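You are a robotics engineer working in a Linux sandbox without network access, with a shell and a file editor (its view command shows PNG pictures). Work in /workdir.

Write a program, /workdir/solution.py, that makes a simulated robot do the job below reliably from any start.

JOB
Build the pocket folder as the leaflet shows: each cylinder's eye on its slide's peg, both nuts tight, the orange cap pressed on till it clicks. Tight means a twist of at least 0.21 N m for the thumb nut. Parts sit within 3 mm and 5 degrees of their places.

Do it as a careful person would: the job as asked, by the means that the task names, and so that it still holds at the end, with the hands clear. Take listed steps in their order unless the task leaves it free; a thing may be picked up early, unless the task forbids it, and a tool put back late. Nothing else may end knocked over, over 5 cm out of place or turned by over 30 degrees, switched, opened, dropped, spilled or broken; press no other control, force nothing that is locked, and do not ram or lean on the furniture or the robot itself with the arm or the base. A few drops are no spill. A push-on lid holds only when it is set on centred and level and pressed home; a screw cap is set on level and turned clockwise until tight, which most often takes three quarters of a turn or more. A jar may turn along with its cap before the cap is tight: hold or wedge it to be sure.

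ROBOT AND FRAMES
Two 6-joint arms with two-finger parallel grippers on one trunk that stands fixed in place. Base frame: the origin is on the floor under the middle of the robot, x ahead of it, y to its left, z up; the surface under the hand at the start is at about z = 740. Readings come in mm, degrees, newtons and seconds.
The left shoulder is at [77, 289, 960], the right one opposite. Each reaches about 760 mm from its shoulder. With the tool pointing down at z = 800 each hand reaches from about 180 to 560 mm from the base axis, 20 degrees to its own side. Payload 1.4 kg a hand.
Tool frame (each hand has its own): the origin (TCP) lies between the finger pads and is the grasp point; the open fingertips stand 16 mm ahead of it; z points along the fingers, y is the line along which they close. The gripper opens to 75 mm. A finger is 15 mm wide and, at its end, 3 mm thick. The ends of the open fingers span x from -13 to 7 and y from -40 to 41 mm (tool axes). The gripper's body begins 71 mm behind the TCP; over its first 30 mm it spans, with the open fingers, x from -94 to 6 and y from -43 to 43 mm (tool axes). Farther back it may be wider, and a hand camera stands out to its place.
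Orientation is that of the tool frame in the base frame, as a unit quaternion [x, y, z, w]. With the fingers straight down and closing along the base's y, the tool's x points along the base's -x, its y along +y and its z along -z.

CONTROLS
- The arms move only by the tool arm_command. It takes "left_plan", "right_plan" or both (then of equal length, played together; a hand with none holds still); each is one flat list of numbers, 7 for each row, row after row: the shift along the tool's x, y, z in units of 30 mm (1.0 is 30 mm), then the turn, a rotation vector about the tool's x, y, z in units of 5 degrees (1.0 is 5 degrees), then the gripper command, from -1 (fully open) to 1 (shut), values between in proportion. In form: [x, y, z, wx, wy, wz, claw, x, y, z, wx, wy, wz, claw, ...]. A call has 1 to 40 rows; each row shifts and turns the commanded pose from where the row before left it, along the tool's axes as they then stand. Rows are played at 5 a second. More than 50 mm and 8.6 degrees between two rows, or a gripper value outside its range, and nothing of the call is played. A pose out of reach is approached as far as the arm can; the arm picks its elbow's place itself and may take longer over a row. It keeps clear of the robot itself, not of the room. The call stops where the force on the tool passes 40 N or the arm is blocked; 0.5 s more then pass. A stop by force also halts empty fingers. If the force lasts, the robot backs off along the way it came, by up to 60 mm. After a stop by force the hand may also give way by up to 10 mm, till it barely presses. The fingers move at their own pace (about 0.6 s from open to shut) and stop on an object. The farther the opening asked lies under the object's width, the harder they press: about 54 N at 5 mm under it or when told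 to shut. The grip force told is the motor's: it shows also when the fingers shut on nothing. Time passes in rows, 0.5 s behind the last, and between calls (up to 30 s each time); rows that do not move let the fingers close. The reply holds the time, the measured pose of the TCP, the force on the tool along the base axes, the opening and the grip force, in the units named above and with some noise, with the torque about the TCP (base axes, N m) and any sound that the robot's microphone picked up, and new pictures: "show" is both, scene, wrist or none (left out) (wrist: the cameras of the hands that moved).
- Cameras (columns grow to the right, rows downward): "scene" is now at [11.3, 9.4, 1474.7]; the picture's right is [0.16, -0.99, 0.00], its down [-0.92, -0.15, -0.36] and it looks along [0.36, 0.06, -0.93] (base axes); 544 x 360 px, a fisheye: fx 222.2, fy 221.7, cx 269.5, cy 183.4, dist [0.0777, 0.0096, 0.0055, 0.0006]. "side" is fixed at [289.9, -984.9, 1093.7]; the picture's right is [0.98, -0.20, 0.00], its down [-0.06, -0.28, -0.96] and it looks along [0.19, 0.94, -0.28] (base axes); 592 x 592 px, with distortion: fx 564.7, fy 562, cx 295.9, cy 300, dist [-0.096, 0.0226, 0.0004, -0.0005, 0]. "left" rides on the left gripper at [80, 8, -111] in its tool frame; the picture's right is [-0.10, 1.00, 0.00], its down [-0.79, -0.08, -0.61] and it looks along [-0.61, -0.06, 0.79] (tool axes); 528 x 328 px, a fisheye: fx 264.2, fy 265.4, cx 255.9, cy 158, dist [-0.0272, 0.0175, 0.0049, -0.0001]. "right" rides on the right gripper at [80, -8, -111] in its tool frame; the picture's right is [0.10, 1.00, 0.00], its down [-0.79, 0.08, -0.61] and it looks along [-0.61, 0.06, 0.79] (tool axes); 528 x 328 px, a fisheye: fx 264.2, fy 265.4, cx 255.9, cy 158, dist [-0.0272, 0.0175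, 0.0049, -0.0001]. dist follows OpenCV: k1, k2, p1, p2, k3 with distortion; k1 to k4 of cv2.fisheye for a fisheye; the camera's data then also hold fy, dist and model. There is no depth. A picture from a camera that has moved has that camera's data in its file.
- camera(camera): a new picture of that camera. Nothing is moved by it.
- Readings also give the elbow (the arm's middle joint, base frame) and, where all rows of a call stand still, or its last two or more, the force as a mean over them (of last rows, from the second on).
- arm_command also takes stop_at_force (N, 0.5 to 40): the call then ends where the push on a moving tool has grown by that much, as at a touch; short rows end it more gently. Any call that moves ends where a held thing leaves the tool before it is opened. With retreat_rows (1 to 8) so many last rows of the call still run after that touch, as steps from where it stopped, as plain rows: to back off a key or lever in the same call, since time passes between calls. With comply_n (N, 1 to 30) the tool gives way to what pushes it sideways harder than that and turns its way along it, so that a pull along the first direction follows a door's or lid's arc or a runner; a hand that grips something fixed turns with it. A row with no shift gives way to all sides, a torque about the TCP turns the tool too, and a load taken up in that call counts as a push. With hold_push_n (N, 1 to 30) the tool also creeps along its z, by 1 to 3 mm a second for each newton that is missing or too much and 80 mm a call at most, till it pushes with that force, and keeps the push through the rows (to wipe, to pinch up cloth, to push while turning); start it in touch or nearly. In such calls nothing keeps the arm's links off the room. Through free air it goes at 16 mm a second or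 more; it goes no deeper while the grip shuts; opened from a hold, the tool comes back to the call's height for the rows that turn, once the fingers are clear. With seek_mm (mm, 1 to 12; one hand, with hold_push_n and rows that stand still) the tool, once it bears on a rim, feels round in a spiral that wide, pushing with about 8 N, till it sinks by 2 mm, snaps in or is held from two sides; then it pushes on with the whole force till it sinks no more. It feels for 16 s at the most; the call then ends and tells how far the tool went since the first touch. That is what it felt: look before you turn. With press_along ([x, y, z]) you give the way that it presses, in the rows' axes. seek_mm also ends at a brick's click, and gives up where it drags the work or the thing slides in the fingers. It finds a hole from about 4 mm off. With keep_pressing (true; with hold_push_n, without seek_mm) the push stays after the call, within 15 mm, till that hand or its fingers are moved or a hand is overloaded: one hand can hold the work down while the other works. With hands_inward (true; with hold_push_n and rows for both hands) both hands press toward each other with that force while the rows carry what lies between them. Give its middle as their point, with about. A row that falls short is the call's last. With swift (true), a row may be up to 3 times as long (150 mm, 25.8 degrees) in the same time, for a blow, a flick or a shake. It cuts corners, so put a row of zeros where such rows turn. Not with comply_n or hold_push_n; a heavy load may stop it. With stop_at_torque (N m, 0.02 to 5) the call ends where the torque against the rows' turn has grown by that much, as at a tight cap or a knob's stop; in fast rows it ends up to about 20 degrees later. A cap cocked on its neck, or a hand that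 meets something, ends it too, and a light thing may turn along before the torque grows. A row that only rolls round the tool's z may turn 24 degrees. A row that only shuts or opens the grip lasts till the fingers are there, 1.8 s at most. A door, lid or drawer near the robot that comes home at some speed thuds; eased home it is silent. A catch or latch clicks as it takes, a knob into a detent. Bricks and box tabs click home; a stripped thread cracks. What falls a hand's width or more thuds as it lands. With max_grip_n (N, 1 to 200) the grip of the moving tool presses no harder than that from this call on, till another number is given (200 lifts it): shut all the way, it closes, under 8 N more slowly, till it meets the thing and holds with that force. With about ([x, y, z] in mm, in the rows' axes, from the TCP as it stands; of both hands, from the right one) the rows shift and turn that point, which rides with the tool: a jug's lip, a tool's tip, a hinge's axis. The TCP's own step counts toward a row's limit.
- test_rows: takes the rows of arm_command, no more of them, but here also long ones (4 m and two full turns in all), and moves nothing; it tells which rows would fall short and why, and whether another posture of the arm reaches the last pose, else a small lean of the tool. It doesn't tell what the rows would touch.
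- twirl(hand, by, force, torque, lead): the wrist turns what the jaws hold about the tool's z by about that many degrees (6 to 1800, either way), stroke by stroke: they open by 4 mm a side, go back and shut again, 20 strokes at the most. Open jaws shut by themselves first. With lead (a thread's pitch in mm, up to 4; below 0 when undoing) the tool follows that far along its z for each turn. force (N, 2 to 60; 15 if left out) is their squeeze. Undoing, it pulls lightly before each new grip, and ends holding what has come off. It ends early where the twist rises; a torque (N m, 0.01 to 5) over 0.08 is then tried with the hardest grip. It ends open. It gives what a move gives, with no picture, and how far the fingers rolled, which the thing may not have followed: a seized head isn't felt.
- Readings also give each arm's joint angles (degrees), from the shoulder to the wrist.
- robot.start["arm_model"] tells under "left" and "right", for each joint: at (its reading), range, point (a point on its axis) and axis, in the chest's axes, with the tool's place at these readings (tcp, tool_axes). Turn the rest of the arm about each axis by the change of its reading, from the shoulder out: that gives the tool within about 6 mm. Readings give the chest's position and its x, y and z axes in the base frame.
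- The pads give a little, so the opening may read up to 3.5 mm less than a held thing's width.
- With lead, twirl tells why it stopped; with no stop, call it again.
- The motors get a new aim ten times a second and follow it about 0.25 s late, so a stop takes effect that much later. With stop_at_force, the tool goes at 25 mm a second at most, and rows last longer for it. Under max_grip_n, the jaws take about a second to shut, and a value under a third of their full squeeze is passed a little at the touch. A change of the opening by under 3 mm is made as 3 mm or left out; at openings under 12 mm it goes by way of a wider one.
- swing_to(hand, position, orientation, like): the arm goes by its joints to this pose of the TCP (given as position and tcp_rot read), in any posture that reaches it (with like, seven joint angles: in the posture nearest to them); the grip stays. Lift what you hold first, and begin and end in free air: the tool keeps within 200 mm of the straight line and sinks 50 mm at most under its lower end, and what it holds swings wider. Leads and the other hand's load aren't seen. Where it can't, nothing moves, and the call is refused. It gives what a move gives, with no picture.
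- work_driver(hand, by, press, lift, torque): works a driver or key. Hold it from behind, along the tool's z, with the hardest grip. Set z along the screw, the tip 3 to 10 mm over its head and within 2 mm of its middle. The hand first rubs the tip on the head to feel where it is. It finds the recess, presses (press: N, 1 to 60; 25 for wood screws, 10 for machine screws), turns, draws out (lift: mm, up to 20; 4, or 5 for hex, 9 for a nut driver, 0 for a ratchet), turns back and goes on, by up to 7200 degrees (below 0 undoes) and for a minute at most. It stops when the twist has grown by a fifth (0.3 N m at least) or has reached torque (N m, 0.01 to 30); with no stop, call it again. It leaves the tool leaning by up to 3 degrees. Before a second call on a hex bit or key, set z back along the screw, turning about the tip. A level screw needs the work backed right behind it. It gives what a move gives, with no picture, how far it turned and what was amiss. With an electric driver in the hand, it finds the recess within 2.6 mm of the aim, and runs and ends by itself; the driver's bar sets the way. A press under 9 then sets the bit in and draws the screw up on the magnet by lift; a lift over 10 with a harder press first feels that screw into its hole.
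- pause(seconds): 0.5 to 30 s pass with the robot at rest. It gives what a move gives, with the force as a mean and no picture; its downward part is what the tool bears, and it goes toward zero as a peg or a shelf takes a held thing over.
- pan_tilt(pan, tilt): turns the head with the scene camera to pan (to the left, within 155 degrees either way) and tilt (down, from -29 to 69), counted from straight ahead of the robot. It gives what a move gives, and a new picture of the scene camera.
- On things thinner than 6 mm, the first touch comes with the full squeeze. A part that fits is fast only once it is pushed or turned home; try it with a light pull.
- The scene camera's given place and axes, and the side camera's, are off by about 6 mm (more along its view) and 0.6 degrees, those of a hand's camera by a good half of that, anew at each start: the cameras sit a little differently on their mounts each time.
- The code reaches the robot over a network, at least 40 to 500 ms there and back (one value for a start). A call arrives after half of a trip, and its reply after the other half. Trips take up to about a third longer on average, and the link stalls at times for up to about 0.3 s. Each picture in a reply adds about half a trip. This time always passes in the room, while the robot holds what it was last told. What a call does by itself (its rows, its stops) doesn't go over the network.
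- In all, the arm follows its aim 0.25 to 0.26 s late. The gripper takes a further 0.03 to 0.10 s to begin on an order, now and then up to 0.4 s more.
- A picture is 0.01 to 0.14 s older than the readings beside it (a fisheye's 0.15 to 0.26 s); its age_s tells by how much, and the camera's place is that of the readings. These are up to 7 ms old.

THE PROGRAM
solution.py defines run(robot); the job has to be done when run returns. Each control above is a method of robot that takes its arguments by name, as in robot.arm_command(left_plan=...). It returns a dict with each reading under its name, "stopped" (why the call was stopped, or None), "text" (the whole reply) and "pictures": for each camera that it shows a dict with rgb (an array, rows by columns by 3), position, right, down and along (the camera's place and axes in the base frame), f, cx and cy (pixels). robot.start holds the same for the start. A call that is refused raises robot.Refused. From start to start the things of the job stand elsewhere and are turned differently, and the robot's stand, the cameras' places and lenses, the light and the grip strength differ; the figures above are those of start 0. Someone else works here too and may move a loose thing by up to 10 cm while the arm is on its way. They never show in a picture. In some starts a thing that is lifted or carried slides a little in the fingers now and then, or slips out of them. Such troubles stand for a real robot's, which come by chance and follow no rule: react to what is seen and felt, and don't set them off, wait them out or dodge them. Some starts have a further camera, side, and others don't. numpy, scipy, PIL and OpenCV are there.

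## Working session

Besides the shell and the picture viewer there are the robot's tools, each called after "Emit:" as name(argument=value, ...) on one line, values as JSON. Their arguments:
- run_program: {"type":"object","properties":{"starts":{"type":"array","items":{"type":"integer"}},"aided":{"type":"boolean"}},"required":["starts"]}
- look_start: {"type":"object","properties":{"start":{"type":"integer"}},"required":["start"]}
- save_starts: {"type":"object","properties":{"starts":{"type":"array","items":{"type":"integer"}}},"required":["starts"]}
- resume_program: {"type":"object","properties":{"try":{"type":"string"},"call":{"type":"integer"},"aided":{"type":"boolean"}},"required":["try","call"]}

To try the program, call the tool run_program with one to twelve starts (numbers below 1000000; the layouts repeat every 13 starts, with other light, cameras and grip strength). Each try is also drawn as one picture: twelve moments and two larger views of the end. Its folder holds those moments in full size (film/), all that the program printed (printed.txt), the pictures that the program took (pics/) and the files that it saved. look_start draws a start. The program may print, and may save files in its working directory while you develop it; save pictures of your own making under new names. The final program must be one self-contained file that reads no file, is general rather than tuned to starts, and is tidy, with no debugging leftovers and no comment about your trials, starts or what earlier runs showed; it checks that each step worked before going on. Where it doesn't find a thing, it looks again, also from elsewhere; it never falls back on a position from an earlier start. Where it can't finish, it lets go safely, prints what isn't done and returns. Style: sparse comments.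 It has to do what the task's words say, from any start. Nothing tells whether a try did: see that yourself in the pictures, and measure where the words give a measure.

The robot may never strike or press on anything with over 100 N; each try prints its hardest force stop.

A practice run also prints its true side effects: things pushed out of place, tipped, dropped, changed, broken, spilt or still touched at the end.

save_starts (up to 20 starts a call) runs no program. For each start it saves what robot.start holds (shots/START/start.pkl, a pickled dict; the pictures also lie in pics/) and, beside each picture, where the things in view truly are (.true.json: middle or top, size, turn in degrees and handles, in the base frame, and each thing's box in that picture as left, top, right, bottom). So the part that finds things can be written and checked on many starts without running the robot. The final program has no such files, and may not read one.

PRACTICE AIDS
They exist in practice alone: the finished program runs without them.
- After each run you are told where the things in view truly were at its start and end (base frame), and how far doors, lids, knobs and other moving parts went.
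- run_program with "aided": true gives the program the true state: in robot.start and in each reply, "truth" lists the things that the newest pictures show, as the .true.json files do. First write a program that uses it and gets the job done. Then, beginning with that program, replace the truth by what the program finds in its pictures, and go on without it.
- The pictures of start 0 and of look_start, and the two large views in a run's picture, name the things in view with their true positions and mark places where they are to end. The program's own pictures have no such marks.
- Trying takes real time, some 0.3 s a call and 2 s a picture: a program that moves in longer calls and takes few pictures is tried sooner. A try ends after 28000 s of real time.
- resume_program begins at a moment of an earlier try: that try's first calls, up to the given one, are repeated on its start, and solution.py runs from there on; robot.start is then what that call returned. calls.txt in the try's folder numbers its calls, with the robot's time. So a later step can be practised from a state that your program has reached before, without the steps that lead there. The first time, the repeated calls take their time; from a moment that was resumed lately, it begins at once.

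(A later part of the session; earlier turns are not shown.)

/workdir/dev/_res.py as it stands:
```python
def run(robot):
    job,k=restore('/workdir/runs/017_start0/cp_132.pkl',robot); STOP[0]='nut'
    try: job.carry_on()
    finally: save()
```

```bash
cd /workdir && cat src/c_view.py src/d_find.py
```

```text
# ---------------------------------------------------------------- pictures

class View:
    """A fisheye picture. pose is the best estimate of the camera's place."""

    def __init__(self, picture):
        self.data, self.rgb = picture, picture["rgb"]
        u, _, v = np.linalg.svd(np.array([picture["right"], picture["down"], picture["along"]]).T)
        self.pose = shift(*picture["position"])
        self.pose[:3, :3] = u @ v
        self.soft = cv2.GaussianBlur(self.rgb.astype(np.float32), (0, 0), 0.6)
        self.tones = self.soft @ np.array([[0.3, 0.59, 0.11], [0.6, -0.6, 0], [-0.2, -0.3, 0.5]], np.float32).T
        self.focal = np.array([picture["f"], picture["fy"]])
        self.centre = np.array([picture["cx"], picture["cy"]])
        self.grid = np.mgrid[:self.rgb.shape[1], :self.rgb.shape[0]].T.astype(float)
        self.free = norm((self.grid - self.centre) / self.focal, axis=2) < 1.07
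        self.chamfers = None

    def bend(self, angle):
        return angle * np.polyval(list(self.data["dist"])[::-1] + [1], angle * angle)

    def project(self, P):
        r = np.hypot(P[..., :1], P[..., 1:2]) + 1e-9
        return P[..., :2] / r * self.bend(np.arctan2(r, P[..., 2:])) * self.focal + self.centre

    def pixels(self, points):
        return self.project(carry(inv(self.pose), points))

    def rays(self, uv):
        d = (uv - self.centre) / self.focal
        angles = np.linspace(0, 1.7, 400)
        angle = np.interp(norm(d, axis=-1, keepdims=True), self.bend(angles), angles)
        return np.concatenate([unit(d) * np.sin(angle), np.cos(angle)], -1) @ self.pose[:3, :3].T

    def ground(self, uv, z):
        ray, eye = self.rays(uv), self.pose[:3, 3]
        return eye + ray * (z - eye[2]) / np.minimum(ray[..., 2:], -1e-3)

    def shows(self, uv):
        height, width = self.free.shape
        u, v = np.moveaxis(np.round(uv).astype(int), -1, 0)
        inside = (u > 2) & (u < width - 3) & (v > 2) & (v < height - 3)
        return inside & self.free[np.clip(v, 0, height - 1), np.clip(u, 0, width - 1)]

    def share(self, thing):
        return self.shows(self.pixels(carry(thing.pose, thing.shape.cloud))).mean()

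    def silhouette(self, thing, paints=None):
        mask = np.zeros(self.free.shape, np.uint8)
        for corners, paint in zip(thing.shape.corners, thing.shape.paints):
            if paints is None or paint in paints:
                steps = np.linspace(0, 1, 5)[:, None, None, None] if len(corners) < 12 else np.zeros((1, 1, 1, 1))
                P = carry(inv(self.pose) @ thing.pose, (corners + steps * (corners[:, None] - corners)).reshape(-1, 3))
                P = P[P[:, 2] > -0.1 * norm(P, axis=1)]
                if len(P) > 2:
                    cv2.fillConvexPoly(mask, cv2.convexHull(np.round(self.project(P) * 8).astype(np.int32)), 1, shift=3)
        return mask > 0

    def outline(self, thing, others):
        """The thing's visible edge points: own frame, pixels, normals, weights and pixel gradients."""
        T = inv(self.pose) @ thing.pose
        eye = inv(T)[:3, 3]
        P, tangent = thing.shape.contour(eye)
        keep = np.flatnonzero(self.shows(self.project(carry(T, P))))
        keep = keep[~thing.shape.hides(eye, P[keep], -0.15)]
        for other in others:
            if other is not thing and len(keep):
                A = inv(other.pose) @ thing.pose
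                keep = keep[~other.shape.hides(carry(A, eye[None])[0], carry(A, P[keep]), -0.3)]
        P, tangent = P[keep], tangent[keep]
        uv = self.project(carry(T, P))
        slopes = np.stack([self.project(carry(T, P + 0.1 * e)) - uv for e in np.eye(3)], -1) * 10
        run = np.einsum("pij,pj->pi", slopes, tangent)
        return P, uv, unit(run[:, ::-1] * [1, -1]), np.minimum(norm(run, axis=1), 1.3), slopes

    def search(self, uv, normal, reach):
        """Offset along each normal of the likeliest edge, and how clear it is."""
        steps = np.arange(-reach - 1, reach + 1.01, 0.5)
        profile = 0
        for aside in -0.8, 0, 0.8:
            Q = (uv + aside * normal[:, ::-1] * [1, -1])[:, None] + normal[:, None] * steps[:, None]
            profile = profile + cv2.remap(self.tones, Q.astype(np.float32), None, cv2.INTER_CUBIC, None, cv2.BORDER_REPLICATE) / 3
        g = norm(profile[:, 2:] - profile[:, :-2], axis=2)
        before, here, after = g[:, :-2], g[:, 1:-1], g[:, 2:]
        peak = (here >= before) & (here > after) & (here > 3)
        offset = peak * (steps[2:-2] + 0.25 * (before - after) / np.minimum(before - 2 * here + after, -1e-6))
        score = peak * np.minimum(here, 25) * np.exp(-1.1 * (offset / reach) ** 2)
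        best = np.arange(len(uv)), score.argmax(1)
        return offset[best], np.minimum(here[best] / 12, 1) * peak[best]

    def chamfer(self):
        if self.chamfers is None:
            gx, gy = cv2.Sobel(self.tones, cv2.CV_32F, 1, 0) / 8, cv2.Sobel(self.tones, cv2.CV_32F, 0, 1) / 8
            a, b, c = (gx * gx).sum(2), (gx * gy).sum(2), (gy * gy).sum(2)
            angle, size = np.arctan2(2 * b, a - c) / 2, 10 * np.sqrt(a + c)
            edges = cv2.Canny((size * np.cos(angle)).astype(np.int16), (size * np.sin(angle)).astype(np.int16), 30, 50, L2gradient=True)
            gaps = [(edges == 0) | (np.abs(np.sin(angle - k * np.pi / 8)) > 0.36) for k in range(8)]
            self.chamfers = np.array([cv2.distanceTransform(g.astype(np.uint8), cv2.DIST_L2, 3) for g in gaps])
        return self.chamfers


def motion_slopes(P, slopes):
    """Pixel shift of each point for a twist of its frame."""
    return np.concatenate([slopes, np.radians(np.cross(P[:, None], slopes))], -1)


def anneal(view, uv, normal, weight, J, cov, rng, count=500):
    """Random search for the twist that lays an outline on the picture's edges."""
    pick = rng.permutation(len(uv))[:300]
    uv, normal, weight = uv[pick], normal[pick], weight[pick]
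    root = np.linalg.cholesky(cov + 1e-9 * np.eye(6))
    J = J[pick] @ root
    spread = np.sqrt((J * J).sum((1, 2)).mean())
    if spread < 1.5:
        return np.zeros(6)
    chamfers = np.where(view.free, view.chamfer(), -1)
    chamfers[:, [0, -1]] = chamfers[:, :, [0, -1]] = -1
    height, width = view.free.shape
    way = np.round(bearing(normal) / 22.5).astype(int) % 8
    Z = rng.normal(size=(3 * count, 6)) * rng.uniform(0, 1.5, (3 * count, 1))
    for level in range(9):
        Q = uv + 0.5 + (Z @ J.reshape(-1, 6).T).reshape(len(Z), -1, 2)
        d = chamfers[way, np.clip(Q[..., 1], 0, height - 1).astype(int), np.clip(Q[..., 0], 0, width - 1).astype(int)]
        misses = np.where(d < 0, 0.6, np.minimum(d / max(min(spread / 2, 10) * 0.75 ** level, 2.5), 1))
        best = Z[np.argsort(misses @ weight / weight.sum() + 0.004 * (Z * Z).sum(1))[:count // 20]]
        scatter = 0.3 * np.cov(best.T) + np.eye(6) * (0.25 * 0.7 ** level) ** 2
        Z = np.vstack([best, best[rng.integers(len(best), size=count)] + rng.multivariate_normal(np.zeros(6), scatter, count)])
    return root @ best[0]


def frame_change(T):
    """Takes a twist in the frame T to the same motion in the frame that T is given in."""
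    R = T[:3, :3]
    return np.block([[R, np.radians(np.cross(T[:3, 3], R.T).T)], [np.zeros((3, 3)), R]])


def sigmas(*values):
    return np.diag(np.square(np.array(values, float)))


def fit(view, camera_cov, fixed, loose, others=(), held=None):
    """Moves the camera and the loose things (thing: covariance) till their outlines meet the picture.

    The held thing rides with the camera. Returns the covariances and each thing's edge support.
    """
    rng = np.random.default_rng(0)
    things = list(fixed) + list(loose)
    scene = things + [t for t in others if t not in things]
    start = [view.pose] + [inv(view.pose) @ t.pose if t is held else t.pose for t in loose]
    prior = inv(block_diag(camera_cov, *loose.values()) + 1e-8 * np.eye(6 * len(start)))
    x = np.zeros((len(start), 6))

    def trace(chosen):
        view.pose = start[0] @ twist(x[0])
        for k, t in enumerate(loose, 1):
            t.pose = (view.pose if t is held else np.eye(4)) @ start[k] @ twist(x[k])
        rows = []
        for t in chosen:
            P, uv, normal, weight, slopes = view.outline(t, scene)
            own, J = motion_slopes(P, slopes), np.zeros((len(P), 2, len(x), 6))
            if t is not held:
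                J[:, :, 0] = -own @ frame_change(inv(t.pose) @ view.pose)
            if t in loose:
                J[:, :, 1 + list(loose).index(t)] = own
            rows.append((uv, normal, weight, J, np.full(len(P), things.index(t))))
        return [np.concatenate(column) for column in zip(*rows)]

    if fixed:
        for share in 1, 0.1:
            uv, normal, weight, J, _ = trace(fixed)
            if weight.sum() > 40:
                x[0] += anneal(view, uv, normal, weight, J[:, :, 0], camera_cov * share, rng)
    for k, t in enumerate(loose, 1):
        uv, normal, weight, J, _ = trace([t])
        if weight.sum() > 6:
            x[k] += anneal(view, uv, normal, weight, J[:, :, k], loose[t], rng, 250)
    for reach in 4, 3, 2, 2:
        uv, normal, weight, J, owner = trace(things)
        if len(uv) == 0:
            return inv(prior), {t: (0.0, 0.0) for t in things}
        A = np.einsum("pi,pij->pj", normal, J.reshape(len(J), 2, -1))
        offset, clear = view.search(uv, normal, reach)
        step = np.zeros(x.size)
        for _ in range(5):
            w = 2 * clear * weight / (1 + (3 * (offset - A @ step) / reach) ** 2)
            information = A.T @ (A * w[:, None]) + prior
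            step = np.linalg.solve(information, A.T @ (w * offset) - prior @ x.ravel())
        x += step.reshape(-1, 6)
    trace(things[:1])
    good = weight * (clear > 0) * (np.abs(offset - A @ step) < 1)
    seen = [weight[owner == k].sum() for k in range(len(things))]
    return inv(information), {t: (good[owner == k].sum() / (seen[k] + 2), seen[k]) for k, t in enumerate(things)}


# ---------------------------------------------------------------- finding things

FAMILIES = {"blue": ["cylinder"], "brass": ["long slide", "short slide"], "red": ["bar"], "orange": ["cap"],
            "grey": ["template"], "black": ["nut"], "white": ["sleeve"]}
ROUND = "sleeve", "nut", "cap"
TABLE_TINT = np.array([0.9, 1.0, 0.93], np.float32)


def grown(mask, pixels):
    return cv2.dilate(mask.astype(np.uint8), np.ones((2 * pixels + 1,) * 2)) > 0


def flat_doubt(thing, mm, degrees):
    return sigmas(mm, mm, 0, 0, 0, 0 if thing.kind in ROUND else degrees)


def level_at(plate, place):
    return DECK if (np.abs(carry(inv(plate.pose), place[None])[0, :2]) < PLATE_HALF).all() else TABLE


def find_plate(view):
    xs, ys = np.arange(200, 900, 4.0), np.arange(-700, 700, 4.0)
    uv = view.pixels(np.stack(np.broadcast_arrays(xs[:, None], ys[None], DECK), -1))
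    colours, shown = cv2.remap(view.soft, uv.astype(np.float32), None, cv2.INTER_LINEAR) + 1, view.shows(uv)
    r, g, b = np.moveaxis(colours / np.median(colours[shown], axis=0), -1, 0)
    bluish = shown & (b > 1.1 * g) & (b > 1.06 * r) & (b > 0.5) & (r > 0.35)
    u, v = np.mgrid[-60:61, -60:61] * 4.0
    best = 0.4, None
    for yaw in range(-45, 46, 3):
        a, b = np.abs(carry(turn(2, -yaw), np.stack([u, v, 0 * u], -1))[..., :2]).transpose(2, 0, 1)
        inner, outer = (a < 131) & (b < 185), (a < 151) & (b < 205)
        score = cv2.filter2D(bluish.astype(np.float32), -1, (2.0 * inner - outer) / inner.sum())
        i, j = np.unravel_index(score.argmax(), score.shape)
        if score[i, j] > best[0]:
            best = score[i, j], Thing("plate", planar(xs[i], ys[j], DECK, yaw))
    if best[1] and fit(view, sigmas(0, 0, 0, 0.5, 0.5, 0.5), [], {best[1]: sigmas(6, 6, 0, 0, 0, 2)})[1][best[1]][0] > 0.55:
        return best[1]


def find_leaflet(view, plate):
    best = 0.4, None
    for x in 170, 230:
        for y in range(-240, 241, 60):
            leaflet = Thing("leaflet", plate.pose @ shift(x, y, TABLE - DECK))
            support = fit(view, sigmas(0, 0, 0, 0.1, 0.1, 0.1), [], {leaflet: sigmas(25, 30, 0, 0, 0, 8)})[1][leaflet][0]
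            if support > best[0]:
                best = support, leaflet
    return best[1]


def paint_masks(view, plate, known):
    """The pixels of each paint, and those where a loose part could show."""
    ground = view.ground(view.grid, TABLE)
    x, y = ground[..., 0], np.abs(ground[..., 1])
    free = view.free & (x > 100) & (x < 950) & (y < 800) & (norm(ground - view.pose[:3, 3], axis=2) < 800)
    for thing in known + [BODY]:
        free &= ~grown(view.silhouette(thing), 1)
    deck = view.silhouette(plate)
    free &= ~grown(view.silhouette(plate, ("",)), 1)
    bare = free & ~deck & (x < 800) & (y < 600)
    if bare.sum() < 3000:
        return {}, free
    colours = cv2.GaussianBlur(view.soft, (0, 0), 0.7) / np.median(view.soft[bare], axis=0) * TABLE_TINT
    r, g, b = np.moveaxis(colours, -1, 0)
    warm, hue = (r - b > 0.16 * r) & (r > 0.93 * g) & (r > 0.3), (g - b) / np.maximum(r - b, 0.01)
    blue = (b - r > 0.3 * b) & (b > 0.3) & (b > g)
    black = (np.maximum(r, b) < 0.58) & ~warm & ~blue
    white = (np.abs(2 * g - r - b) < 0.09 * g) & (np.abs(r - b) < 0.08 * g) & ~black
    masks = {"blue": blue, "brass": warm & (hue > 0.58), "orange": warm & (hue > 0.27) & (hue < 0.58),
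             "red": warm & (hue < 0.27), "black": black, "white": white, "grey": black | white}
    return {paint: mask & free for paint, mask in masks.items()}, free


def overlap(seen, blob, free):
    return (seen & blob).sum() / ((seen & free | blob).sum() + 0.25 * (seen & ~free).sum())


def match(view, thing, paints, blob, free):
    """Slides the thing till its painted silhouette is centred on the blob; returns their overlap."""
    target = view.ground(np.argwhere(blob).mean(0)[::-1], thing.middle[2])
    thing.pose = shift(*target - thing.middle) @ thing.pose
    for _ in range(4):
        seen = view.silhouette(thing, paints)
        moments = cv2.moments((seen & free).view(np.uint8))
        if moments["m00"] == 0:
            return 0.0
        miss = target - view.ground(np.array([moments["m10"], moments["m01"]]) / moments["m00"], target[2])
        if norm(miss) < 1.5:
            break
        thing.pose = shift(*miss) @ thing.pose
    return overlap(seen, blob, free)


def explain(view, blob, free, kinds, paints, level, scene):
    """The part that best accounts for a blob."""
    guesses = []
    for kind in kinds:
        things = [Thing(kind, planar(0, 0, level, yaw)) for yaw in range(0, 1 if kind in ROUND else 180 if kind == "bar" else 360, 10)]
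        overlaps = np.array([match(view, t, paints, blob, free) for t in things])
        peaks = (overlaps >= np.roll(overlaps, 1)) & (overlaps >= np.roll(overlaps, -1)) & (overlaps > 0.45)
        guesses += [(overlaps[i], things[i]) for i in np.flatnonzero(peaks)]
    things = [thing for _, thing in sorted(guesses, key=lambda guess: -guess[0])[:4]]
    for thing in things:
        support, weight = fit(view, np.zeros((6, 6)), [], {thing: flat_doubt(thing, 3, 5)}, scene)[1][thing]
        thing.quality = support * overlap(view.silhouette(thing, paints), blob, free) * view.share(thing) * weight / (weight + 8)
    return max(things, key=lambda t: t.quality, default=None)


def spot(view, plate, known):
    """The parts that the picture shows besides the known things."""
    masks, free = paint_masks(view, plate, known)
    bare = ~np.any(list(masks.values()), axis=0)
    found = []
    for paint, kinds in FAMILIES.items() if masks else ():
        mask = cv2.morphologyEx((masks[paint] & free).astype(np.uint8), cv2.MORPH_CLOSE, np.ones((3, 3)))
        count, labels, stats, centres = cv2.connectedComponentsWithStats(cv2.morphologyEx(mask, cv2.MORPH_OPEN, np.ones((2, 2))))
        for k in np.flatnonzero(stats[1:, cv2.CC_STAT_AREA] > 25) + 1:
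            place, blob = view.ground(centres[k], TABLE + 8), labels == k
            area = blob.sum() * (norm(place - view.pose[:3, 3]) / view.focal[0] / SHAPES[kinds[0]].radius) ** 2
            ring = grown(blob, 6) & ~grown(blob, 3) & free
            if 0.12 < area < 4.5 and bare[ring].sum() > 0.6 * ring.sum():
                paints = ("white", "black") if paint == "grey" else (paint,)
                thing = explain(view, blob, free, kinds, paints, level_at(plate, place), known + [plate])
                if thing and thing.quality > 0.25:
                    found.append(thing)
                    free = free & ~grown(view.silhouette(thing), 1)
    return found
```

```bash
cd /workdir && cat src/e_arm.py
```

```text
# ---------------------------------------------------------------- arms

WEIGHT = {"template": 3.2, "long slide": 1.5, "short slide": 1.2, "cylinder": 0.8, "sleeve": 0, "bar": 1.4, "nut": 0, "cap": 0}
PAD = np.array([2.0, 0, 11])


class Arm:
    """One arm: its readings, a filter for where it truly is, and moves that allow for friction."""

    # Filter state: joint offsets, sag, backlash, local joint error, base error, tool error, local shift.
    SPREAD = np.r_[[2.5] * 6, 0, 0.1, 0.15, 0.7, 0.7, 0, [0.3] * 6, [0.2] * 6,
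                   12, 12, 10, 0.5, 0.5, 0, 0.7, 0.7, 0.7, 0.3, 0.3, 0.3, [0.5] * 3]
    LOCAL = np.r_[18:24, 36:39]
    # Friction holds a joint while its aim lies within BAND of it. WAY is the direction in which it arrives.
    BAND = np.array([0.4, 1.6, 0.85, 0.9, 0.75, 0.6])
    WAY = np.array([1, 1, 1, -1, 1, 1])
    BACK_OFF = np.array([0.7, 2.0, 1.0, 1.5, 1.4, 1.4])
    SHOULDER = np.eye(6)[1]
    STIFFNESS = np.radians([80, 80, 80, 10, 10, 10])

    def __init__(self, robot, name):
        self.robot, self.name, self.side = robot, name, SIDE[name]
        self.x, self.cov = np.zeros(39), sigmas(*self.SPREAD)
        self.slack, self.bias = np.zeros(6), np.array([0, -0.3, -0.2, 0, 0, 0])
        self.q, self.grip, self.mount, self.held, self.synced = None, -1.0, None, None, False
        self.read(robot.start)
        self.aim = self.q

    def read(self, reply):
        self.reply = reply
        self.reading = shift(*reply[self.name + "_position"])
        self.reading[:3, :3] = Rotation.from_quat(reply[self.name + "_tcp_rot"]).as_matrix()
        self.opening = reply[self.name + "_grip_width"]
        q = np.delete(reply[self.name + "_joint angles"], 2)
        errors = untwist(inv(self.reading) @ forward(self.side, q + np.vstack([np.zeros(6), np.eye(6) * 0.01])))
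        errors /= [0.08, 0.08, 0.08, 0.04, 0.04, 0.04]
        J = (errors[1:] - errors[0]).T / 0.01
        q = q - np.linalg.solve(J.T @ J + np.eye(6) / 0.035 ** 2, J.T @ errors[0])
        if self.q is not None:
            keep = np.ones(39)
            keep[self.LOCAL] = np.exp(-(norm(q - self.q) + 0.1) / 40)
            self.x = self.x * keep
            self.cov = self.cov * np.outer(keep, keep) + np.diag((1 - keep ** 2) * self.SPREAD ** 2)
        self.q = q

    def load(self, q, own=1.0, push=0.0):
        """Torques of the arm's own weight and of the held part, less those of a downward push, in N m."""
        shoulder, elbow, fourth, wrist, tool = links(self.side, q)
        at = [T[..., :3, 3] for T in (shoulder, elbow, fourth, wrist)] + [(tool @ [-44, 0, -96, 1])[..., :3]]
        weights = [(14.7, (at[0] + at[1]) / 2), (9.8, (at[1] + at[2]) / 2), (4.4, at[2]), (3.9, at[3]), (6.9, at[4])]
        weights = [(own * w, c) for w, c in weights]
        weights.append(((WEIGHT[self.held.kind] if self.held else 0) - push, (tool @ np.r_[PAD, 1])[..., :3]))
        axes = [shoulder[..., :3, 1]] * 3 + [wrist[..., :3, 0] * self.side, tool[..., :3, 2] * -self.side]
        torques = np.zeros(np.shape(q))
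        for j, (axis, pivot, first) in enumerate(zip(axes, at[:4] + [wrist[..., :3, 3]], (0, 1, 3, 4, 5))):
            torques[..., j + 1] = sum(w * (np.cross(c - pivot, -UP) * axis).sum(-1) for w, c in weights[first:]) / 1000
        return torques

    def idle(self, q, push=0.0):
        """The aim that leaves the joints in the middle of their friction while the tool pushes down."""
        return q + self.bias - self.load(q, 0, push) / self.STIFFNESS

    def errors(self, q, slack, x):
        base = shift(60, 300 * self.side, 960)
        joints = x[..., :6] + x[..., 6:12] * self.load(q) + x[..., 12:18] * slack + x[..., 18:24]
        return joints, shift(*x[..., 36:].T) @ base @ twist(x[..., 24:30]) @ inv(base), twist(x[..., 30:36])

    def place_of(self, q, slack, x=None):
        joints, base, tool = self.errors(q, slack, self.x if x is None else x)
        return base @ forward(self.side, q + joints) @ tool

    @property
    def pose(self):
        return self.place_of(self.q, self.slack)

    def joints_for(self, T, slack=0):
        _, base, tool = self.errors(self.q, slack, self.x)
        q = true = inverse(self.side, inv(base) @ T @ inv(tool))
        for _ in range(2):
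            q = true - self.errors(q, slack, self.x)[0]
        return q

    def camera_slopes(self):
        cameras = self.place_of(self.q, self.slack, self.x + np.vstack([np.zeros(39), np.eye(39) * 0.01])) @ self.mount
        return cameras[0], untwist(inv(cameras[0]) @ cameras[1:]).T / 0.01

    def learn(self, camera, camera_cov):
        """Takes over what a picture told about the camera's place."""
        for final in False, False, True:
            guess, H = self.camera_slopes()
            gain = self.cov @ H.T @ inv(H @ self.cov @ H.T + 1e-8 * np.eye(6))
            self.x = self.x + gain @ untwist(inv(guess) @ camera)
            if final:
                self.cov = self.cov - gain @ (H @ self.cov @ H.T - camera_cov) @ gain.T
                self.cov = (self.cov + self.cov.T) / 2

    def swing(self, T):
        """Goes by the joints to a pose, which also makes the commanded pose known."""
        aim = self.joints_for(T)
        goal = forward(self.side, aim)
        before = self.q
        self.read(self.robot.swing_to(hand=self.name, position=goal[:3, 3].tolist(), like=np.insert(aim, 2, 0).tolist(),
                                      orientation=Rotation.from_matrix(goal[:3, :3]).as_quat().tolist()))
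        self.aim, self.slack, self.synced = aim, np.clip((self.q - before) / 2, -1, 1), True

    def call(self, control, **options):
        self.read(getattr(self.robot, control)(**options))
        return self.reply

    def play(self, aims, pace=1.0, still=1, **options):
        """Commands the joints along straight pieces through the given aims."""
        path = [self.aim]
        for aim in np.clip(aims, LOW + [1, 1, 3, 1, 1, 1], HIGH - 1):
            step = untwist(inv(forward(self.side, path[-1])) @ forward(self.side, aim))
            count = max(norm(step[:3]) / 32, norm(step[3:]) / 6, np.abs(aim - path[-1]).max() / 8) / pace
            path += list(np.linspace(path[-1], aim, int(count) + 2)[1:])
        path = np.array(path + [path[-1]] * still)
        poses = forward(self.side, path)
        steps = untwist(inv(poses[:-1]) @ poses[1:]) / [30, 30, 30, 5, 5, 5]
        rows = np.c_[steps, np.full(len(steps), self.grip)]
        model = self.q
        for aim in path:
            moved = np.clip(0, aim - self.idle(model) - self.BAND, aim - self.idle(model) + self.BAND)
            model, self.slack = model + moved, np.clip(self.slack + moved * 3, -1, 1)
        for first in range(0, len(rows), 40):
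            reply = self.call("arm_command", **{self.name + "_plan": rows[first:first + 40].ravel().tolist()}, **options)
            if reply["stopped"] or any(float(mm) > 3 for mm in re.findall(r"short by ([\d.]+) mm", reply["text"])):
                self.aim, self.synced = self.q, False
                raise Trouble("the %s arm fell short: %s" % (self.name, reply["stopped"] or "out of reach"))
        self.aim = path[-1]

    def reachable(self, T):
        q = self.joints_for(T, self.WAY)
        if (q < LOW + [1, 1, 6, 1, 1, 1]).any() or (q > HIGH - 1).any():
            raise Trouble("a pose is out of the %s arm's reach" % self.name)
        return q

    def aims(self, path):
        """The aims that draw the joints along a path against their friction."""
        pull, last, aims = np.clip(self.aim - self.idle(self.q), -self.BAND, self.BAND), self.q, []
        for q in path:
            moving = np.abs(q - last) > 0.2
            pull, last = np.where(moving, self.BAND * np.sign(q - last), pull), np.where(moving, q, last)
            aims.append(self.idle(q) + pull)
        return aims

    def move(self, T, via=()):
        self.play(self.aims(list(via) + [self.reachable(T)]), still=2)

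    def line(self, start, T):
        count = int(norm(T[:3, 3] - start[:3, 3]) / 6) + 1
        poses = start @ twist(untwist(inv(start) @ T) * np.arange(1, count + 1)[:, None] / count)
        return self.reachable(poses) + self.joints_for(start, self.slack) - self.joints_for(start, self.WAY)

    def glide(self, T, **options):
        """Goes to a pose with the tool in a straight line."""
        self.play(self.aims(self.line(self.pose, T)), 0.5, **options)

    def rise(self, height):
        try:
            path = self.line(self.pose, shift(z=height) @ self.pose)
        except Trouble:
            path = [self.raised(self.q, height)]
        self.play(self.aims(path), 0.5)

    def raised(self, q, height):
        """The joints after a turn of the shoulder alone that lifts the tool by so much."""
        z = forward(self.side, np.array([q, q - self.SHOULDER]))[:, 2, 3]
        return q - self.SHOULDER * height / (z[1] - z[0])

    def arrive(self, q, gain):
        """Backs every joint off and comes down on q, so that friction and backlash repeat."""
        aim, back = self.idle(q) + self.WAY * self.BAND, self.WAY * self.BACK_OFF
        start = aim - back - 2 * self.WAY * self.BAND
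        ramp = [np.where(self.SHOULDER, *shares) for shares in ((1, 0.7), (0.65, 0.25), (0.3, 0), (0, 0))]
        self.play([np.where(self.SHOULDER, start, self.aim), start, start] + [aim - back * share for share in ramp], 1.4)
        self.bias = self.bias + gain * np.clip(q - self.q, -1.5, 1.5)

    def hover(self, T):
        for attempt in range(3):
            self.arrive(self.reachable(T), 0.5 if attempt else 0.9)
            if norm((self.pose - T)[:2, 3]) < 2:
                return

    def landing(self, T):
        """The joints at which a turn of the shoulder alone brings the tool to the height of the pose."""
        return self.raised(self.q, (T - self.pose)[2, 3])

    def landing_miss(self, T, points):
        return norm((carry(self.place_of(self.landing(T), self.slack), points) - carry(T, points))[:, :2], axis=1).max()

    def poise(self, T, height, points, tolerance):
        """Hovers so that the shoulder alone will land the points (tool frame) where the pose has them."""
        for attempt in range(12):
            self.arrive(self.raised(self.reachable(T), height), 0.5 if attempt else 0.9)
            dbg('    poise', round(self.landing_miss(T, points), 2), self.raised(self.reachable(T), height) - self.q)  #D
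            if self.landing_miss(T, points) < tolerance * (1 + attempt / 8):
                return

    def dip(self, depth):
        """Lowers the tool by the shoulder alone; tells whether it got so far."""
        goal, z = self.raised(self.q, -depth), self.pose[2, 3] - depth
        for extra in 0, 0.3, 0.6:
            self.play([self.idle(goal) + self.BAND * [0.4, 1, 0.6, 0.3, 0.4, 0.4] + extra * self.SHOULDER], 0.2)
            if self.pose[2, 3] < z + 1.5:
                return True
        return False

    def press(self, force):
        """Bears straight down on what the tool touches."""
        self.play([self.idle(self.q, force) + self.BAND * [0, 1, 0.6, 0, 0, 0]], 0.3)

    def relax(self):
        self.play([self.idle(self.q)])

    def open(self, opening):
        self.grip = float(np.clip(1 - opening / 37.5, -1, 1))
        self.play([self.aim], still=1)

    def shut(self, force=200):
        self.grip = 1.0
        self.play([self.aim], still=2, max_grip_n=force)

    def picture(self):
        """A picture with the hand masked out, and the doubt about the camera's place."""
        view = View(self.robot.camera(camera=self.name)["pictures"][self.name])
        if self.mount is None:
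            fingers = Thing("fingers", self.reading, finger_outline(self.opening))
            fit(view, sigmas(2, 2, 4.5, 0.3, 0.3, 0.3), [fingers], {})
            self.mount = inv(self.reading) @ view.pose
        view.pose, H = self.camera_slopes()
        hand = Thing("hand", self.pose, hand_shape(self.side, self.opening + 1))
        view.free &= ~grown(view.silhouette(hand, ("finger", "body")), 2)
        return view, H @ self.cov @ H.T

    def faces(self, thing):
        to = thing.middle - (self.pose @ [80, 0, -111, 1])[:3]
        return norm(to) < 480 and unit(to) @ self.pose[:3, :3] @ [-0.61, 0, 0.79] > 0.45

    def slip_doubt(self, scale):
        """How far the held thing may have moved between the pads, in its own frame."""
        change = frame_change(inv(self.hold) @ shift(*PAD))
        return change @ sigmas(scale, 0.4, scale, 0.6, 1.5 * scale, 0.6) @ change.T
```

```bash
cd /workdir && cat src/f_plan.py
```

```text
# ---------------------------------------------------------------- grasps and routes

ALL_ROUND = tuple(range(0, 360, 10))
# Where to pinch: x, y, height of the fingertips' lowest corner, headings, width, cost.
SITES = {
    "template": [(0, y, 6, (90, 270), 15, abs(y + 5) / 15) for y in (-20, -5, 10)],
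    "slide": [(x, 0, 7.5, (0, 180), 21.5, abs(x) / 15) for x in (-4, 6)] + [(5.25, 0, 5.5, (90, 270), 42.3, 0)],
    "cylinder": [(x, 0, z, (0, 180), 29.6, abs(x - 16) / 20 + z / 30) for x in (6, 16, 26) for z in (8, 16)],
    "sleeve": [(0, 0, z, ALL_ROUND, 18, z / 30) for z in (7, 13)],
    "bar": [(x, 0, 2, (0, 180), 23.8, abs(x) / 15) for x in (-30, -15, 0, 15, 30)],
    "nut": [(0, 0, z, ALL_ROUND, 27.2, z / 30) for z in (3.5, 7)],
    "cap": [(0, 0, z, ALL_ROUND, 19.6, z / 30) for z in (7, 13)],
}
LEANS = np.arange(-15, 56, 5.0)
SPOTS = np.array([planar(x, y, TABLE, yaw) for x in range(270, 600, 35) for y in range(-480, 481, 40) for yaw in range(0, 360, 20)])


def robot_body():
    s = Shape(20.0)
    s.box(-100, 162, -600, 600, 700, 850, sharp=False)
    for y in 300, -300:
        s.tube((60, y, 850), (60, y, 1010), 72)
    return Thing("robot", np.eye(4), s.finish())


BODY = robot_body()


def pinch(x, y, low, heading, lean):
    drop = 5 * np.cos(np.radians(lean)) + 5 * np.abs(np.sin(np.radians(lean)))
    return shift(x, y, low + drop) @ pointing(heading, lean) @ shift(*-PAD)


def grasps(kind):
    """Tool poses in the part's frame, with their widths and costs."""
    rows = np.array([(x, y, low, heading, lean, width, cost + (lean / 30) ** 2)
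                     for x, y, low, headings, width, cost in SITES[kind.split()[-1]] for heading in headings for lean in LEANS])
    return pinch(*rows.T[:5]), rows[:, 5], rows[:, 6]


def strain(q, elbow):
    """The cost of a posture; infinite where the joints have no room left to correct."""
    room = np.minimum(q - LOW, np.minimum(HIGH, [180, 180, 156, 180, 180, 180]) - q)
    cost = (np.maximum(1 - room / 25, 0) ** 2).sum(-1) * 2 + (np.maximum(60 - q[..., 2], 0) / 12) ** 2
    return np.where((room.min(-1) < 6) | (q[..., 2] < elbow), np.inf, cost)


def reach_cost(arm, poses, rise, elbow=30):
    return np.maximum(strain(arm.joints_for(poses), elbow), strain(arm.joints_for(shift(z=rise) @ poses), elbow))


def hand_room(arm, pose, opening, obstacles, rises=(0,), far=12.0):
    hand = Thing("hand", pose, hand_shape(arm.side, opening))
    if carry(pose, hand.shape.cloud)[:, 2].min() < TABLE + 1:
        return 0.0
    return min(clearance(hand.at(shift(z=rise) @ pose), obstacles + [BODY], far) for rise in rises)


def room_cost(arm, pose, opening, obstacles, least):
    room = hand_room(arm, pose, opening, obstacles, (0, 12, 25))
    return np.inf if room < least else 4 / room


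def cheapest(costs, extra):
    """The index with the least sum of a known cost and one that is dear to work out."""
    best = np.inf, None
    for i in np.argsort(costs, axis=None):
        if costs.flat[i] >= best[0]:
            break
        index = np.unravel_index(i, costs.shape)
        best = min(best, (costs.flat[i] + extra(*index), index), key=lambda pair: pair[0])
    return best


def route(arm, goal, obstacles, opening=None):
    """Joint waypoints to the goal, raised at the shoulder as far as the hand and its load need."""
    start, end = arm.q, arm.joints_for(goal)
    hand = Thing("hand", None, hand_shape(arm.side, max(arm.opening, opening or 0)))
    loads = [(hand, np.eye(4))] + ([(arm.held, arm.hold)] if arm.held else [])

    def room(q):
        T = arm.place_of(q, 0)
        bodies = [t.at(T @ offset) for t, offset in loads]
        return min(min(clearance(b, obstacles + [BODY], 20.0), carry(b.pose, b.shape.cloud)[:, 2].min() - TABLE) for b in bodies)

    rooms = room(start), room(end)
    for lift, fold in (0, 0), (3, 0), (6, 0), (10, 0), (15, 0), (22, 0), (25, 15), (35, 30):
        change = np.array([0, -lift, fold, 0, 0, 0])
        path = [start, start + change, end + change, end] if lift else [start, end]
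        samples = np.vstack([np.linspace(a, b, int(np.abs(b - a).max() / 2) + 2) for a, b in zip(path, path[1:])])
        places = arm.place_of(samples, 0)[:, :3, 3]
        needs = np.minimum(19, np.minimum(rooms[0] + norm(places - places[0], axis=1) / 8, rooms[1] + norm(places - places[-1], axis=1) / 8) - 3)
        if all(room(q) > need for q, need in zip(samples, needs)):
            return path[1:-1]
    raise Trouble("no free way for the %s arm" % arm.name)
```

```bash
cd /workdir && cat src/g_job.py; cat dev/full.py dev/rec.py dev/mk.sh dev/res.sh
```

```text
# ---------------------------------------------------------------- the job

SLIDE_SEATS = [post @ shift(CYLINDER_EYE - CYLINDER_HOLE - SLIDE_PEG) for post in POSTS]
# The leaflet's steps: the seats on the plate, the height over them at which a part meets its pins, and where on the part.
STEPS = {
    "template": ([planar(-41.7, 0, 0, -90)], 8.3, [(38, -46), (-38, -46)]),
    "long slide": (SLIDE_SEATS[:2], 5.6, [(-8, 0), (24, 0)]),
    "short slide": (SLIDE_SEATS[2:], 5.6, [(-8, 0), (24, 0)]),
    "cylinder": ([post @ shift(-CYLINDER_HOLE) for post in POSTS], 19.4, [(CYLINDER_HOLE, 0), (CYLINDER_EYE, 0)]),
    "sleeve": ([shift(x, y) for x, y in STUDS], STUD_TOP, [(0, 0)]),
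    "bar": ([planar(STUDS[0][0], 0, 21.4, 90)], STUD_TOP - 21.4, [(98, 0), (-98, 0)]),
    "nut": ([shift(x, y, 30.8) for x, y in STUDS], STUD_TOP - 30.8, [(0, 0)]),
    "cap": ([shift(*KNOB)], 9.5, [(0, 0)]),
}
# Where to aim, in turn, when a part that looks lined up stands on its pin.
SEARCH = [(0, 0), (0, 0)] + [(r * np.cos(a), r * np.sin(a)) for r, a in zip(np.linspace(0.7, 2.2, 16), np.arange(16) * 2.4)]
# Views over the table: azimuth and distance from the shoulder, height, lean, roll.
SURVEY = [(-30, 400, 900, 0, 0), (-45, 430, 880, 10, 40), (-12, 450, 880, 10, -35), (-45, 220, 950, -5, 0),
          (25, 220, 950, -5, 0), (0, 430, 890, 5, 0), (30, 430, 890, 5, 0)]


def polar(arm, azimuth, distance, z, lean, roll):
    return planar(60, 300 * arm.side, z, arm.side * azimuth) @ shift(distance) @ pointing(0, lean, arm.side * roll)


def home(arm):
    return polar(arm, 40, 310, 950, 0, 0)


def variants(kind, pose):
    return pose @ turn(2, np.arange(0, 360, 10 if kind in ROUND else 180 if kind == "bar" else 360))


class Job:
    def __init__(self, robot):
        self.robot = robot
        self.arms = [Arm(robot, name) for name in SIDE]
        self.plate, self.leaflet, self.parts, self.busy = None, None, [], None

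    def scene(self, but=None):
        return [t for t in [self.plate, self.leaflet] + self.parts if t and t is not but]

    def loose(self, kind=None):
        return [p for p in self.parts if p.seat is None and kind in (None, p.kind)]

    # ------------------------------------------------------------ seeing

    def look(self, arm, doubts=None):
        """Takes a picture, corrects the arm's place and the doubted things, and tells which of them showed."""
        view, camera_doubt = arm.picture()
        doubts = dict(doubts or {})
        if arm.held:
            arm.held.pose = arm.pose @ arm.hold
            doubts.setdefault(arm.held, arm.slip_doubt(1.5))
        guess, before = view.pose, {t: t.pose for t in doubts}
        view.support = {}
        for widen in 1, 1, 9:
            view.pose = guess
            for thing, pose in before.items():
                thing.pose = pose
            cov, support = fit(view, camera_doubt * widen, [self.plate], doubts, self.scene(), arm.held)
            view.support.update(support)
            bad = [t for t, (share, weight) in support.items() if share < 0.5 and weight > (60 if t is self.plate else 0)]
            if not bad:
                break
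            if self.plate not in bad:
                doubts = {t: doubt for t, doubt in doubts.items() if t not in bad}
        if self.plate not in bad:
            arm.learn(view.pose, cov[:6, :6])
        view.shown = [t for t in doubts if t not in bad and view.support[t][1] > 10 and self.plate not in bad]
        for thing, pose in before.items():
            if thing not in view.shown:
                thing.pose = arm.pose @ arm.hold if thing is arm.held else pose
        if arm.held:
            arm.hold = inv(arm.pose) @ arm.held.pose
        logview(self, arm, view, guess, before)  #D
        return view

    def scan(self, arm):
        """Brings the loose parts in view up to date: refines them, forgets those that are gone and adds new ones."""
        near = [p for p in self.loose() if p is not arm.held and arm.faces(p)]
        view = self.look(arm, {p: flat_doubt(p, 6, 5) for p in near})
        sure = [p for p in view.shown if p.quality > 0.5 and view.support[p][0] > 0.65]
        for part in near:
            share, weight = view.support[part]
            if part not in sure and share < 0.65 and weight > 20 and view.share(part) > 0.6:
                part.quality *= 0.5 if share > 0.5 else 0
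        known = [t for t in self.scene(self.plate) if t in sure or t not in self.loose() or t is arm.held]
        for new in spot(view, self.plate, known):
            rivals = [p for p in self.parts if clearance(new, [p], 3.0) < 1]
            if all(p.seat is None and p.quality < new.quality for p in rivals):
                dbg(' new', new.kind, new.middle, round(new.quality, 2), [(p.kind, round(p.quality, 2)) for p in rivals])  #D
                self.parts = [p for p in self.parts if p not in rivals] + [new]
        dbg(*[' gone %s %s' % (p.kind, p.middle) for p in self.loose() if p.quality <= 0.2])  #D
        self.parts = [p for p in self.parts if p.seat is not None or p.quality > 0.2]
        return view

    def find_fixture(self):
        for arm in self.arms:
            arm.swing(home(arm))
        for pan, tilt_down in (0, 58), (0, 48), (20, 55), (-20, 55), (0, 66):
            view = View(self.robot.pan_tilt(pan=pan, tilt=tilt_down)["pictures"]["scene"])
            self.plate = find_plate(view)
            self.leaflet = self.plate and find_leaflet(view, self.plate)
            if self.leaflet:
                return
        if not self.plate:
            raise Trouble("the base plate was not found")

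    def survey(self, arm, turn_by=0):
        for azimuth, *rest in SURVEY:
            self.go(arm, polar(arm, azimuth + turn_by, *rest), 75)
            self.scan(arm)

    # ------------------------------------------------------------ moving

    def go(self, arm, T, opening=None):
        """Takes the hand through free air to a pose, after sending the other arm home."""
        if self.busy not in (None, arm):
            self.go(self.busy, home(self.busy))
        self.busy = arm
        if not arm.synced:
            arm.swing(shift(z=15) @ arm.pose)
        via = route(arm, T, self.scene(arm.held), opening)
        if opening is not None and opening > arm.opening + 2:
            arm.move(T, via)
            arm.open(opening)
        else:
            arm.grip = arm.grip if opening is None else 1 - opening / 37.5
            arm.move(T, via)

    def choices(self, part, poses, rise, gap, least, elbow):
        """For each arm, the cost of each grasp at each of the part's poses, and a test for room round the hand."""
        G, widths, costs = grasps(part.kind)
        scene, rooms = self.scene(part), {}

        def room(arm, pose, i):
            key = arm.name, (pose @ G[i]).round(2).tobytes()
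            if key not in rooms:
                rooms[key] = room_cost(arm, pose @ G[i], widths[i] + gap, scene, least)
            return rooms[key]

        return np.array([costs / 2 + reach_cost(arm, poses[:, None] @ G, rise, elbow) for arm in self.arms]), lambda a, k, i: room(self.arms[a], poses[k], i)

    def plan(self, part, goals, rise):
        """Cost, arm, grasp and goal of the best carry to one of the goals, else to a free spot to grasp anew from."""
        picks, pick_room = self.choices(part, part.pose[None], 30, 14, 3, 28)
        places, place_room = self.choices(part, goals, rise, 8, 1.5, 38)
        change = np.array([0.0 if arm is self.busy else 0.3 for arm in self.arms])[:, None, None]
        cost, best = cheapest(picks + places + change, lambda a, k, i: pick_room(a, 0, i) + place_room(a, k, i))
        if cost < 14:
            return cost, self.arms[best[0]], best[2], goals[best[1]], True
        options = [(cost, best and self.arms[best[0]], best and best[2], best and goals[best[1]], True)]
        G, widths, _ = grasps(part.kind)
        scene = self.scene(part)
        pick_cost, first = cheapest(picks, pick_room)
        place_cost, last = cheapest(places, place_room)
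        if first and last:
            hands = [(self.arms[a], i) for a, _, i in (first, last)]
            costs = sum(reach_cost(arm, SPOTS @ G[i], 30) for arm, i in hands) + norm(SPOTS[:, :3, 3] - part.pose[:3, 3], axis=1) / 300

            def spot_room(k):
                if clearance(part.at(SPOTS[k]), scene + [BODY], 25.0) < 22:
                    return np.inf
                return sum(room_cost(arm, SPOTS[k] @ G[i], widths[i] + 14, scene, 6) for arm, i in hands)

            cost, best = cheapest(costs, spot_room)
            if best:
                options.append((pick_cost + place_cost + cost + 6, *hands[0], SPOTS[best], False))
        return min(options, key=lambda option: option[0])

    def pick(self, arm, part, grasp, width):
        """Takes the part up; False if it is no longer where it was seen."""
        scene = self.scene(part)
        opening = next((width + gap for gap in (26, 20) if hand_room(arm, part.pose @ grasp, width + gap, scene) > 6), width + 14)
        self.go(arm, shift(z=45) @ part.pose @ grasp, opening)
        planned = part.pose
        if part not in self.scan(arm).shown or part not in self.parts or np.abs(untwist(inv(planned) @ part.pose)).max() > 14:
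            return False
        if hand_room(arm, part.pose @ grasp, opening, self.scene(part), (0, 15)) < 1.5:
            return False
        for attempt in range(4):
            arm.hover(shift(z=22) @ part.pose @ grasp)
            arm.glide(shift(z=1) @ part.pose @ grasp)
            if part not in self.look(arm, {part: flat_doubt(part, 2.5, 3)}).shown:
                arm.rise(45)
                return False
            miss = untwist(inv(part.pose @ grasp) @ arm.pose)
            height = (arm.pose - part.pose @ grasp)[2, 3]
            dbg(' down', miss, height)  #D
            if np.abs(miss[:2]).max() < 3.5 + attempt and height > -2 - attempt:
                if height > 1.5:
                    arm.dip(height - 0.5)
                break
            arm.rise(25)
        arm.shut()
        part.pose = shift(*arm.pose[:3, 1] * (inv(arm.pose) @ part.pose @ grasp)[1, 3] * [-1, -1, 0]) @ part.pose
        self.look(arm, {part: flat_doubt(part, 2, 2)})
        dbg(' shut', arm.opening, untwist(inv(part.pose @ grasp) @ arm.pose))  #D
        if abs(arm.opening - width + 1.5) > 3.5:
            arm.open(opening)
            arm.rise(45)
            return False
        arm.held, arm.hold, arm.width = part, inv(arm.pose) @ part.pose, width
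        arm.rise(30)
        return True

    def check_hold(self, arm):
        """Finds the part between the fingers, where it may have slid."""
        if arm.opening > arm.width - 6:
            for scale in 0.5, 3, 9:
                before = arm.hold
                view = self.look(arm, {arm.held: arm.slip_doubt(scale)})
                if arm.held in view.shown and np.abs(untwist(inv(before) @ arm.hold)).max() < 2 * scale:
                    return untwist(inv(before) @ arm.hold)
        raise Trouble("the %s slipped in the fingers" % arm.held.kind)

    def release(self, arm):
        part = arm.held
        part.pose, arm.held = arm.pose @ arm.hold, None
        arm.relax()
        scene = self.scene(part)
        arm.open(next((arm.width + gap for gap in (22, 15) if hand_room(arm, arm.pose, arm.width + gap, scene, (0, 15)) > 3), arm.width + 9))
        arm.rise(40)

    def put_down(self, arm, pose):
        part = arm.held
        self.go(arm, shift(z=35) @ pose @ inv(arm.hold))
        self.check_hold(arm)
        arm.hover(shift(z=15) @ pose @ inv(arm.hold))
        arm.glide(shift(z=-6) @ pose @ inv(arm.hold))
        self.release(arm)
        part.pose = planar(*part.pose[:2, 3], pose[2, 3], bearing(part.pose[:3, 0]))

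    def line_up(self, arm, pose, pins):
        """Hovers with the held part about to land on the pose, as a picture confirms."""
        for attempt in range(5):
            arm.poise(pose @ inv(arm.hold), 9, carry(arm.hold, pins), 0.45)
            self.check_hold(arm)
            dbg(' lined', round(arm.landing_miss(pose @ inv(arm.hold), carry(arm.hold, pins)), 2), untwist(inv(pose) @ arm.held.pose))  #D
            if arm.landing_miss(pose @ inv(arm.hold), carry(arm.hold, pins)) < 0.7 + 0.1 * attempt:
                return

    def insert(self, arm, seat):
        """Lowers the held part over its pins, and aims anew while it stands on them."""
        part = arm.held
        _, entry, pins = STEPS[part.kind]
        pins = np.c_[pins, np.zeros(len(pins))]

        def height():
            return (arm.pose @ arm.hold - seat)[2, 3]

        self.go(arm, shift(z=entry + 28) @ seat @ inv(arm.hold))
        arm.arrive(arm.reachable(shift(z=entry + 16) @ seat @ inv(arm.hold)), 0.9)
        self.check_hold(arm)
        for offset in SEARCH:
            self.line_up(arm, shift(*offset, entry) @ seat, pins)
            if not arm.dip(height() - entry + 4):
                dbg(' stands', untwist(inv(seat) @ arm.pose @ arm.hold))  #D
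                arm.press(5)
            last = entry + 1
            while 1 < height() < last - 3:
                last = height()
                dbg(' down', untwist(inv(seat) @ arm.pose @ arm.hold))  #D
                arm.glide(shift(z=max(last - 12, -2)) @ seat @ inv(arm.hold))
            arm.press(5)
            self.check_hold(arm)
            dbg(' touch', np.round(offset, 1), untwist(inv(seat) @ part.pose), arm.reply[arm.name + '_contact_force'])  #D
            if height() < min(entry - 1.8, 6) and norm(carry(part.pose, pins) - carry(seat, pins) - [0, 0, height()], axis=1).max() < 3:
                return
            arm.relax()
            arm.rise(entry + 8 - height())
        raise Trouble("the %s would not go on" % part.kind)

    def install(self, kind, seats):
        """Puts one part of the kind on one of the seats, and returns that seat's number."""
        for attempt in range(12):
            plans = []
            for part in sorted(self.loose(kind), key=lambda p: -p.quality)[:len(seats)]:
                goals = np.vstack([variants(kind, self.plate.pose @ seat) for seat in seats])
                plans.append((part,) + self.plan(part, goals, STEPS[kind][1] + 10))
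            part, cost, arm, index, goal, direct = min(plans, key=lambda plan: plan[1])
            G, widths, _ = grasps(kind)
            dbg('PLAN', kind, part.middle, round(cost, 1), arm and arm.name, direct, *(arm and (tilt(G[index] @ FLIP).round(), arm.joints_for(part.pose @ G[index]).round(), arm.joints_for(goal @ G[index]).round()) or ()))  #D
            if np.isinf(cost):
                raise Trouble("the %s is out of reach" % kind)
            if not self.pick(arm, part, G[index], widths[index]):
                continue
            if not direct:
                self.put_down(arm, goal)
                continue
            checkpoint(self, 'held', kind=kind, goal=goal)  #D
            self.insert(arm, goal)
            self.release(arm)
            part.seat = goal
            self.look(arm, {part: sigmas(1, 1, 1, 1, 1, 0 if kind in ROUND else 1)})
            dbg('SEATED', kind, untwist(inv(goal) @ part.pose))  #D
            return int(np.argmin([norm((self.plate.pose @ seat - goal)[:3, 3]) for seat in seats]))
        raise Trouble("the %s could not be taken" % kind)

    def build(self):
        self.find_fixture()
        for arm in self.arms[::-1]:
            self.survey(arm)
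        self.todo = {kind: list(step[0]) for kind, step in STEPS.items()}
        self.carry_on()

    def carry_on(self):
        for kind, seats in self.todo.items():
            while seats:
                checkpoint(self, 'before', kind=kind)  #D
                if kind == STOP[0]: return  #D
                del seats[self.install(kind, seats)]


def run(robot):
    REC[0]=Rec(robot); STOP[0]='nut'
    try: Job(REC[0]).build()
    finally: save()
import pickle, time, os, glob
np.set_printoptions(precision=2, suppress=True, linewidth=200)
class Rec:
    def __init__(s, robot, base=0): s.r=robot; s.start=robot.start; s.Refused=robot.Refused; s.log=[('start',{},robot.start)]; s.base=base; s.clock=0
    def __getattr__(s, n):
        if n.startswith('__'): raise AttributeError(n)
        def f(**k):
            t0=time.time(); r=getattr(s.r,n)(**k); TIMES.append((n,time.time()-t0,r.get('clock',0)-s.clock,time.time())); s.log.append((n,k,r)); s.clock=r.get('clock',s.clock)
            extra=[l for l in r.get('text','').split('\n') if l and not l.startswith(('left_','right_','chest','head','clock','truth')) and n not in('camera','pan_tilt')]
            if r.get('stopped') or any(w in l for l in extra for w in ('sound','heard','click','thud','short by')): print('  !!',s.base+len(s.log)-1,n,r.get('stopped'),[l[:200] for l in extra])
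            return r
        return f
KIND={'pocket template':'template','long folding slide':'long slide','short folding slide':'short slide','air cylinder':'cylinder','bridge bar':'bar','spacer sleeve':'sleeve','thumb nut':'nut','size coding cap':'cap'}
VIEWS=[]; REC=[None]; STOP=[None]; TIMES=[]
def dbg(*a):
    if a: print(*a)
def logview(job,arm,v,guess,before):
    R=REC[0]
    VIEWS.append(dict(i=len(R.log)-1,h=arm.name,pose=v.pose,guess=guess,free=np.packbits(v.free),things=[(t.kind,t.pose,v.support.get(t)) for t in job.scene()]))
    print(f'   look {len(VIEWS)-1} #{R.base+len(R.log)-1} {R.clock:.0f}s',arm.name[0],untwist(inv(guess)@v.pose).round(1),*[f'{t.kind[:3]}{"" if t in v.shown or t is job.plate else "?"}:{a:.2f}/{b:.0f}' for t,(a,b) in v.support.items() if b>0],
          *[untwist(inv(inv(guess)@b)@inv(v.pose)@t.pose).round(1) for t,b in before.items() if t is arm.held])
def checkpoint(job,name,**k):
    R=REC[0]; n=R.base+len(R.log)-1
    job.robot=None
    for a in job.arms: a.robot=None; a.reply={x:y for x,y in a.reply.items() if x!='pictures'}
    def th(t): return t and dict(vars(t),shape=None)
    things=job.scene()
    ref=lambda t: things.index(t) if t in things else None
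    D=dict(things=[th(t) for t in things],job={x:y for x,y in vars(job).items() if x not in('arms','plate','leaflet','parts','busy')},busy=job.busy and job.busy.name,
           arms=[dict(vars(a),held=ref(a.held)) for a in job.arms],name=name,k=k,clock=R.clock)
    pickle.dump(D,open(f'cp_{n}.pkl','wb')); print(f'CHECKPOINT {n} {name} {k.get("kind")} {R.clock:.0f}s')
    job.robot=R
    for a in job.arms: a.robot=R
def restore(path,robot):
    D=pickle.load(open(path,'rb')); R=REC[0]=Rec(robot,int(path.split('_')[-1][:-4])); job=Job(R); things=[]
    for d in D['things']:
        t=Thing(d['kind'],d['pose']); vars(t).update({x:y for x,y in d.items() if x!='shape'}); things.append(t)
    vars(job).update(D['job']); job.robot=R
    job.plate,job.leaflet,job.parts=things[0],things[1],things[2:]
    for a,d in zip(job.arms,D['arms']):
        vars(a).update(d); a.robot=R; a.held=None if d['held'] is None else things[d['held']]
    job.busy={a.name:a for a in job.arms}.get(D['busy'])
    return job,D['k']
def err(A,B): return np.r_[A[:3,3]-B[:3,3],untwist(A@inv(B))[3:]]
def truth(r,kind): return [(t['centre'],t['yaw'],t['tilt']) for t in r.get('truth',[]) if KIND.get(t['name'])==kind]
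def save(): pickle.dump((REC[0].log,VIEWS,TIMES),open('log.pkl','wb'))
#!/bin/sh
cd /workdir && cat src/[a-y]_*.py dev/rec.py "$@" > solution.py && python3 -c "import ast;ast.parse(open('solution.py').read())"
#!/bin/sh
# res.sh RUN CALL [STOP]
cd /workdir; d=$(ls -d runs/$1*| head -n1)
cat > dev/_res.py <<F
def run(robot):
    job,k=restore('/workdir/$d/cp_$2.pkl',robot); STOP[0]='$3'
    try: job.carry_on()
    finally: save()
F
dev/mk.sh dev/_res.py; echo $d; date
```

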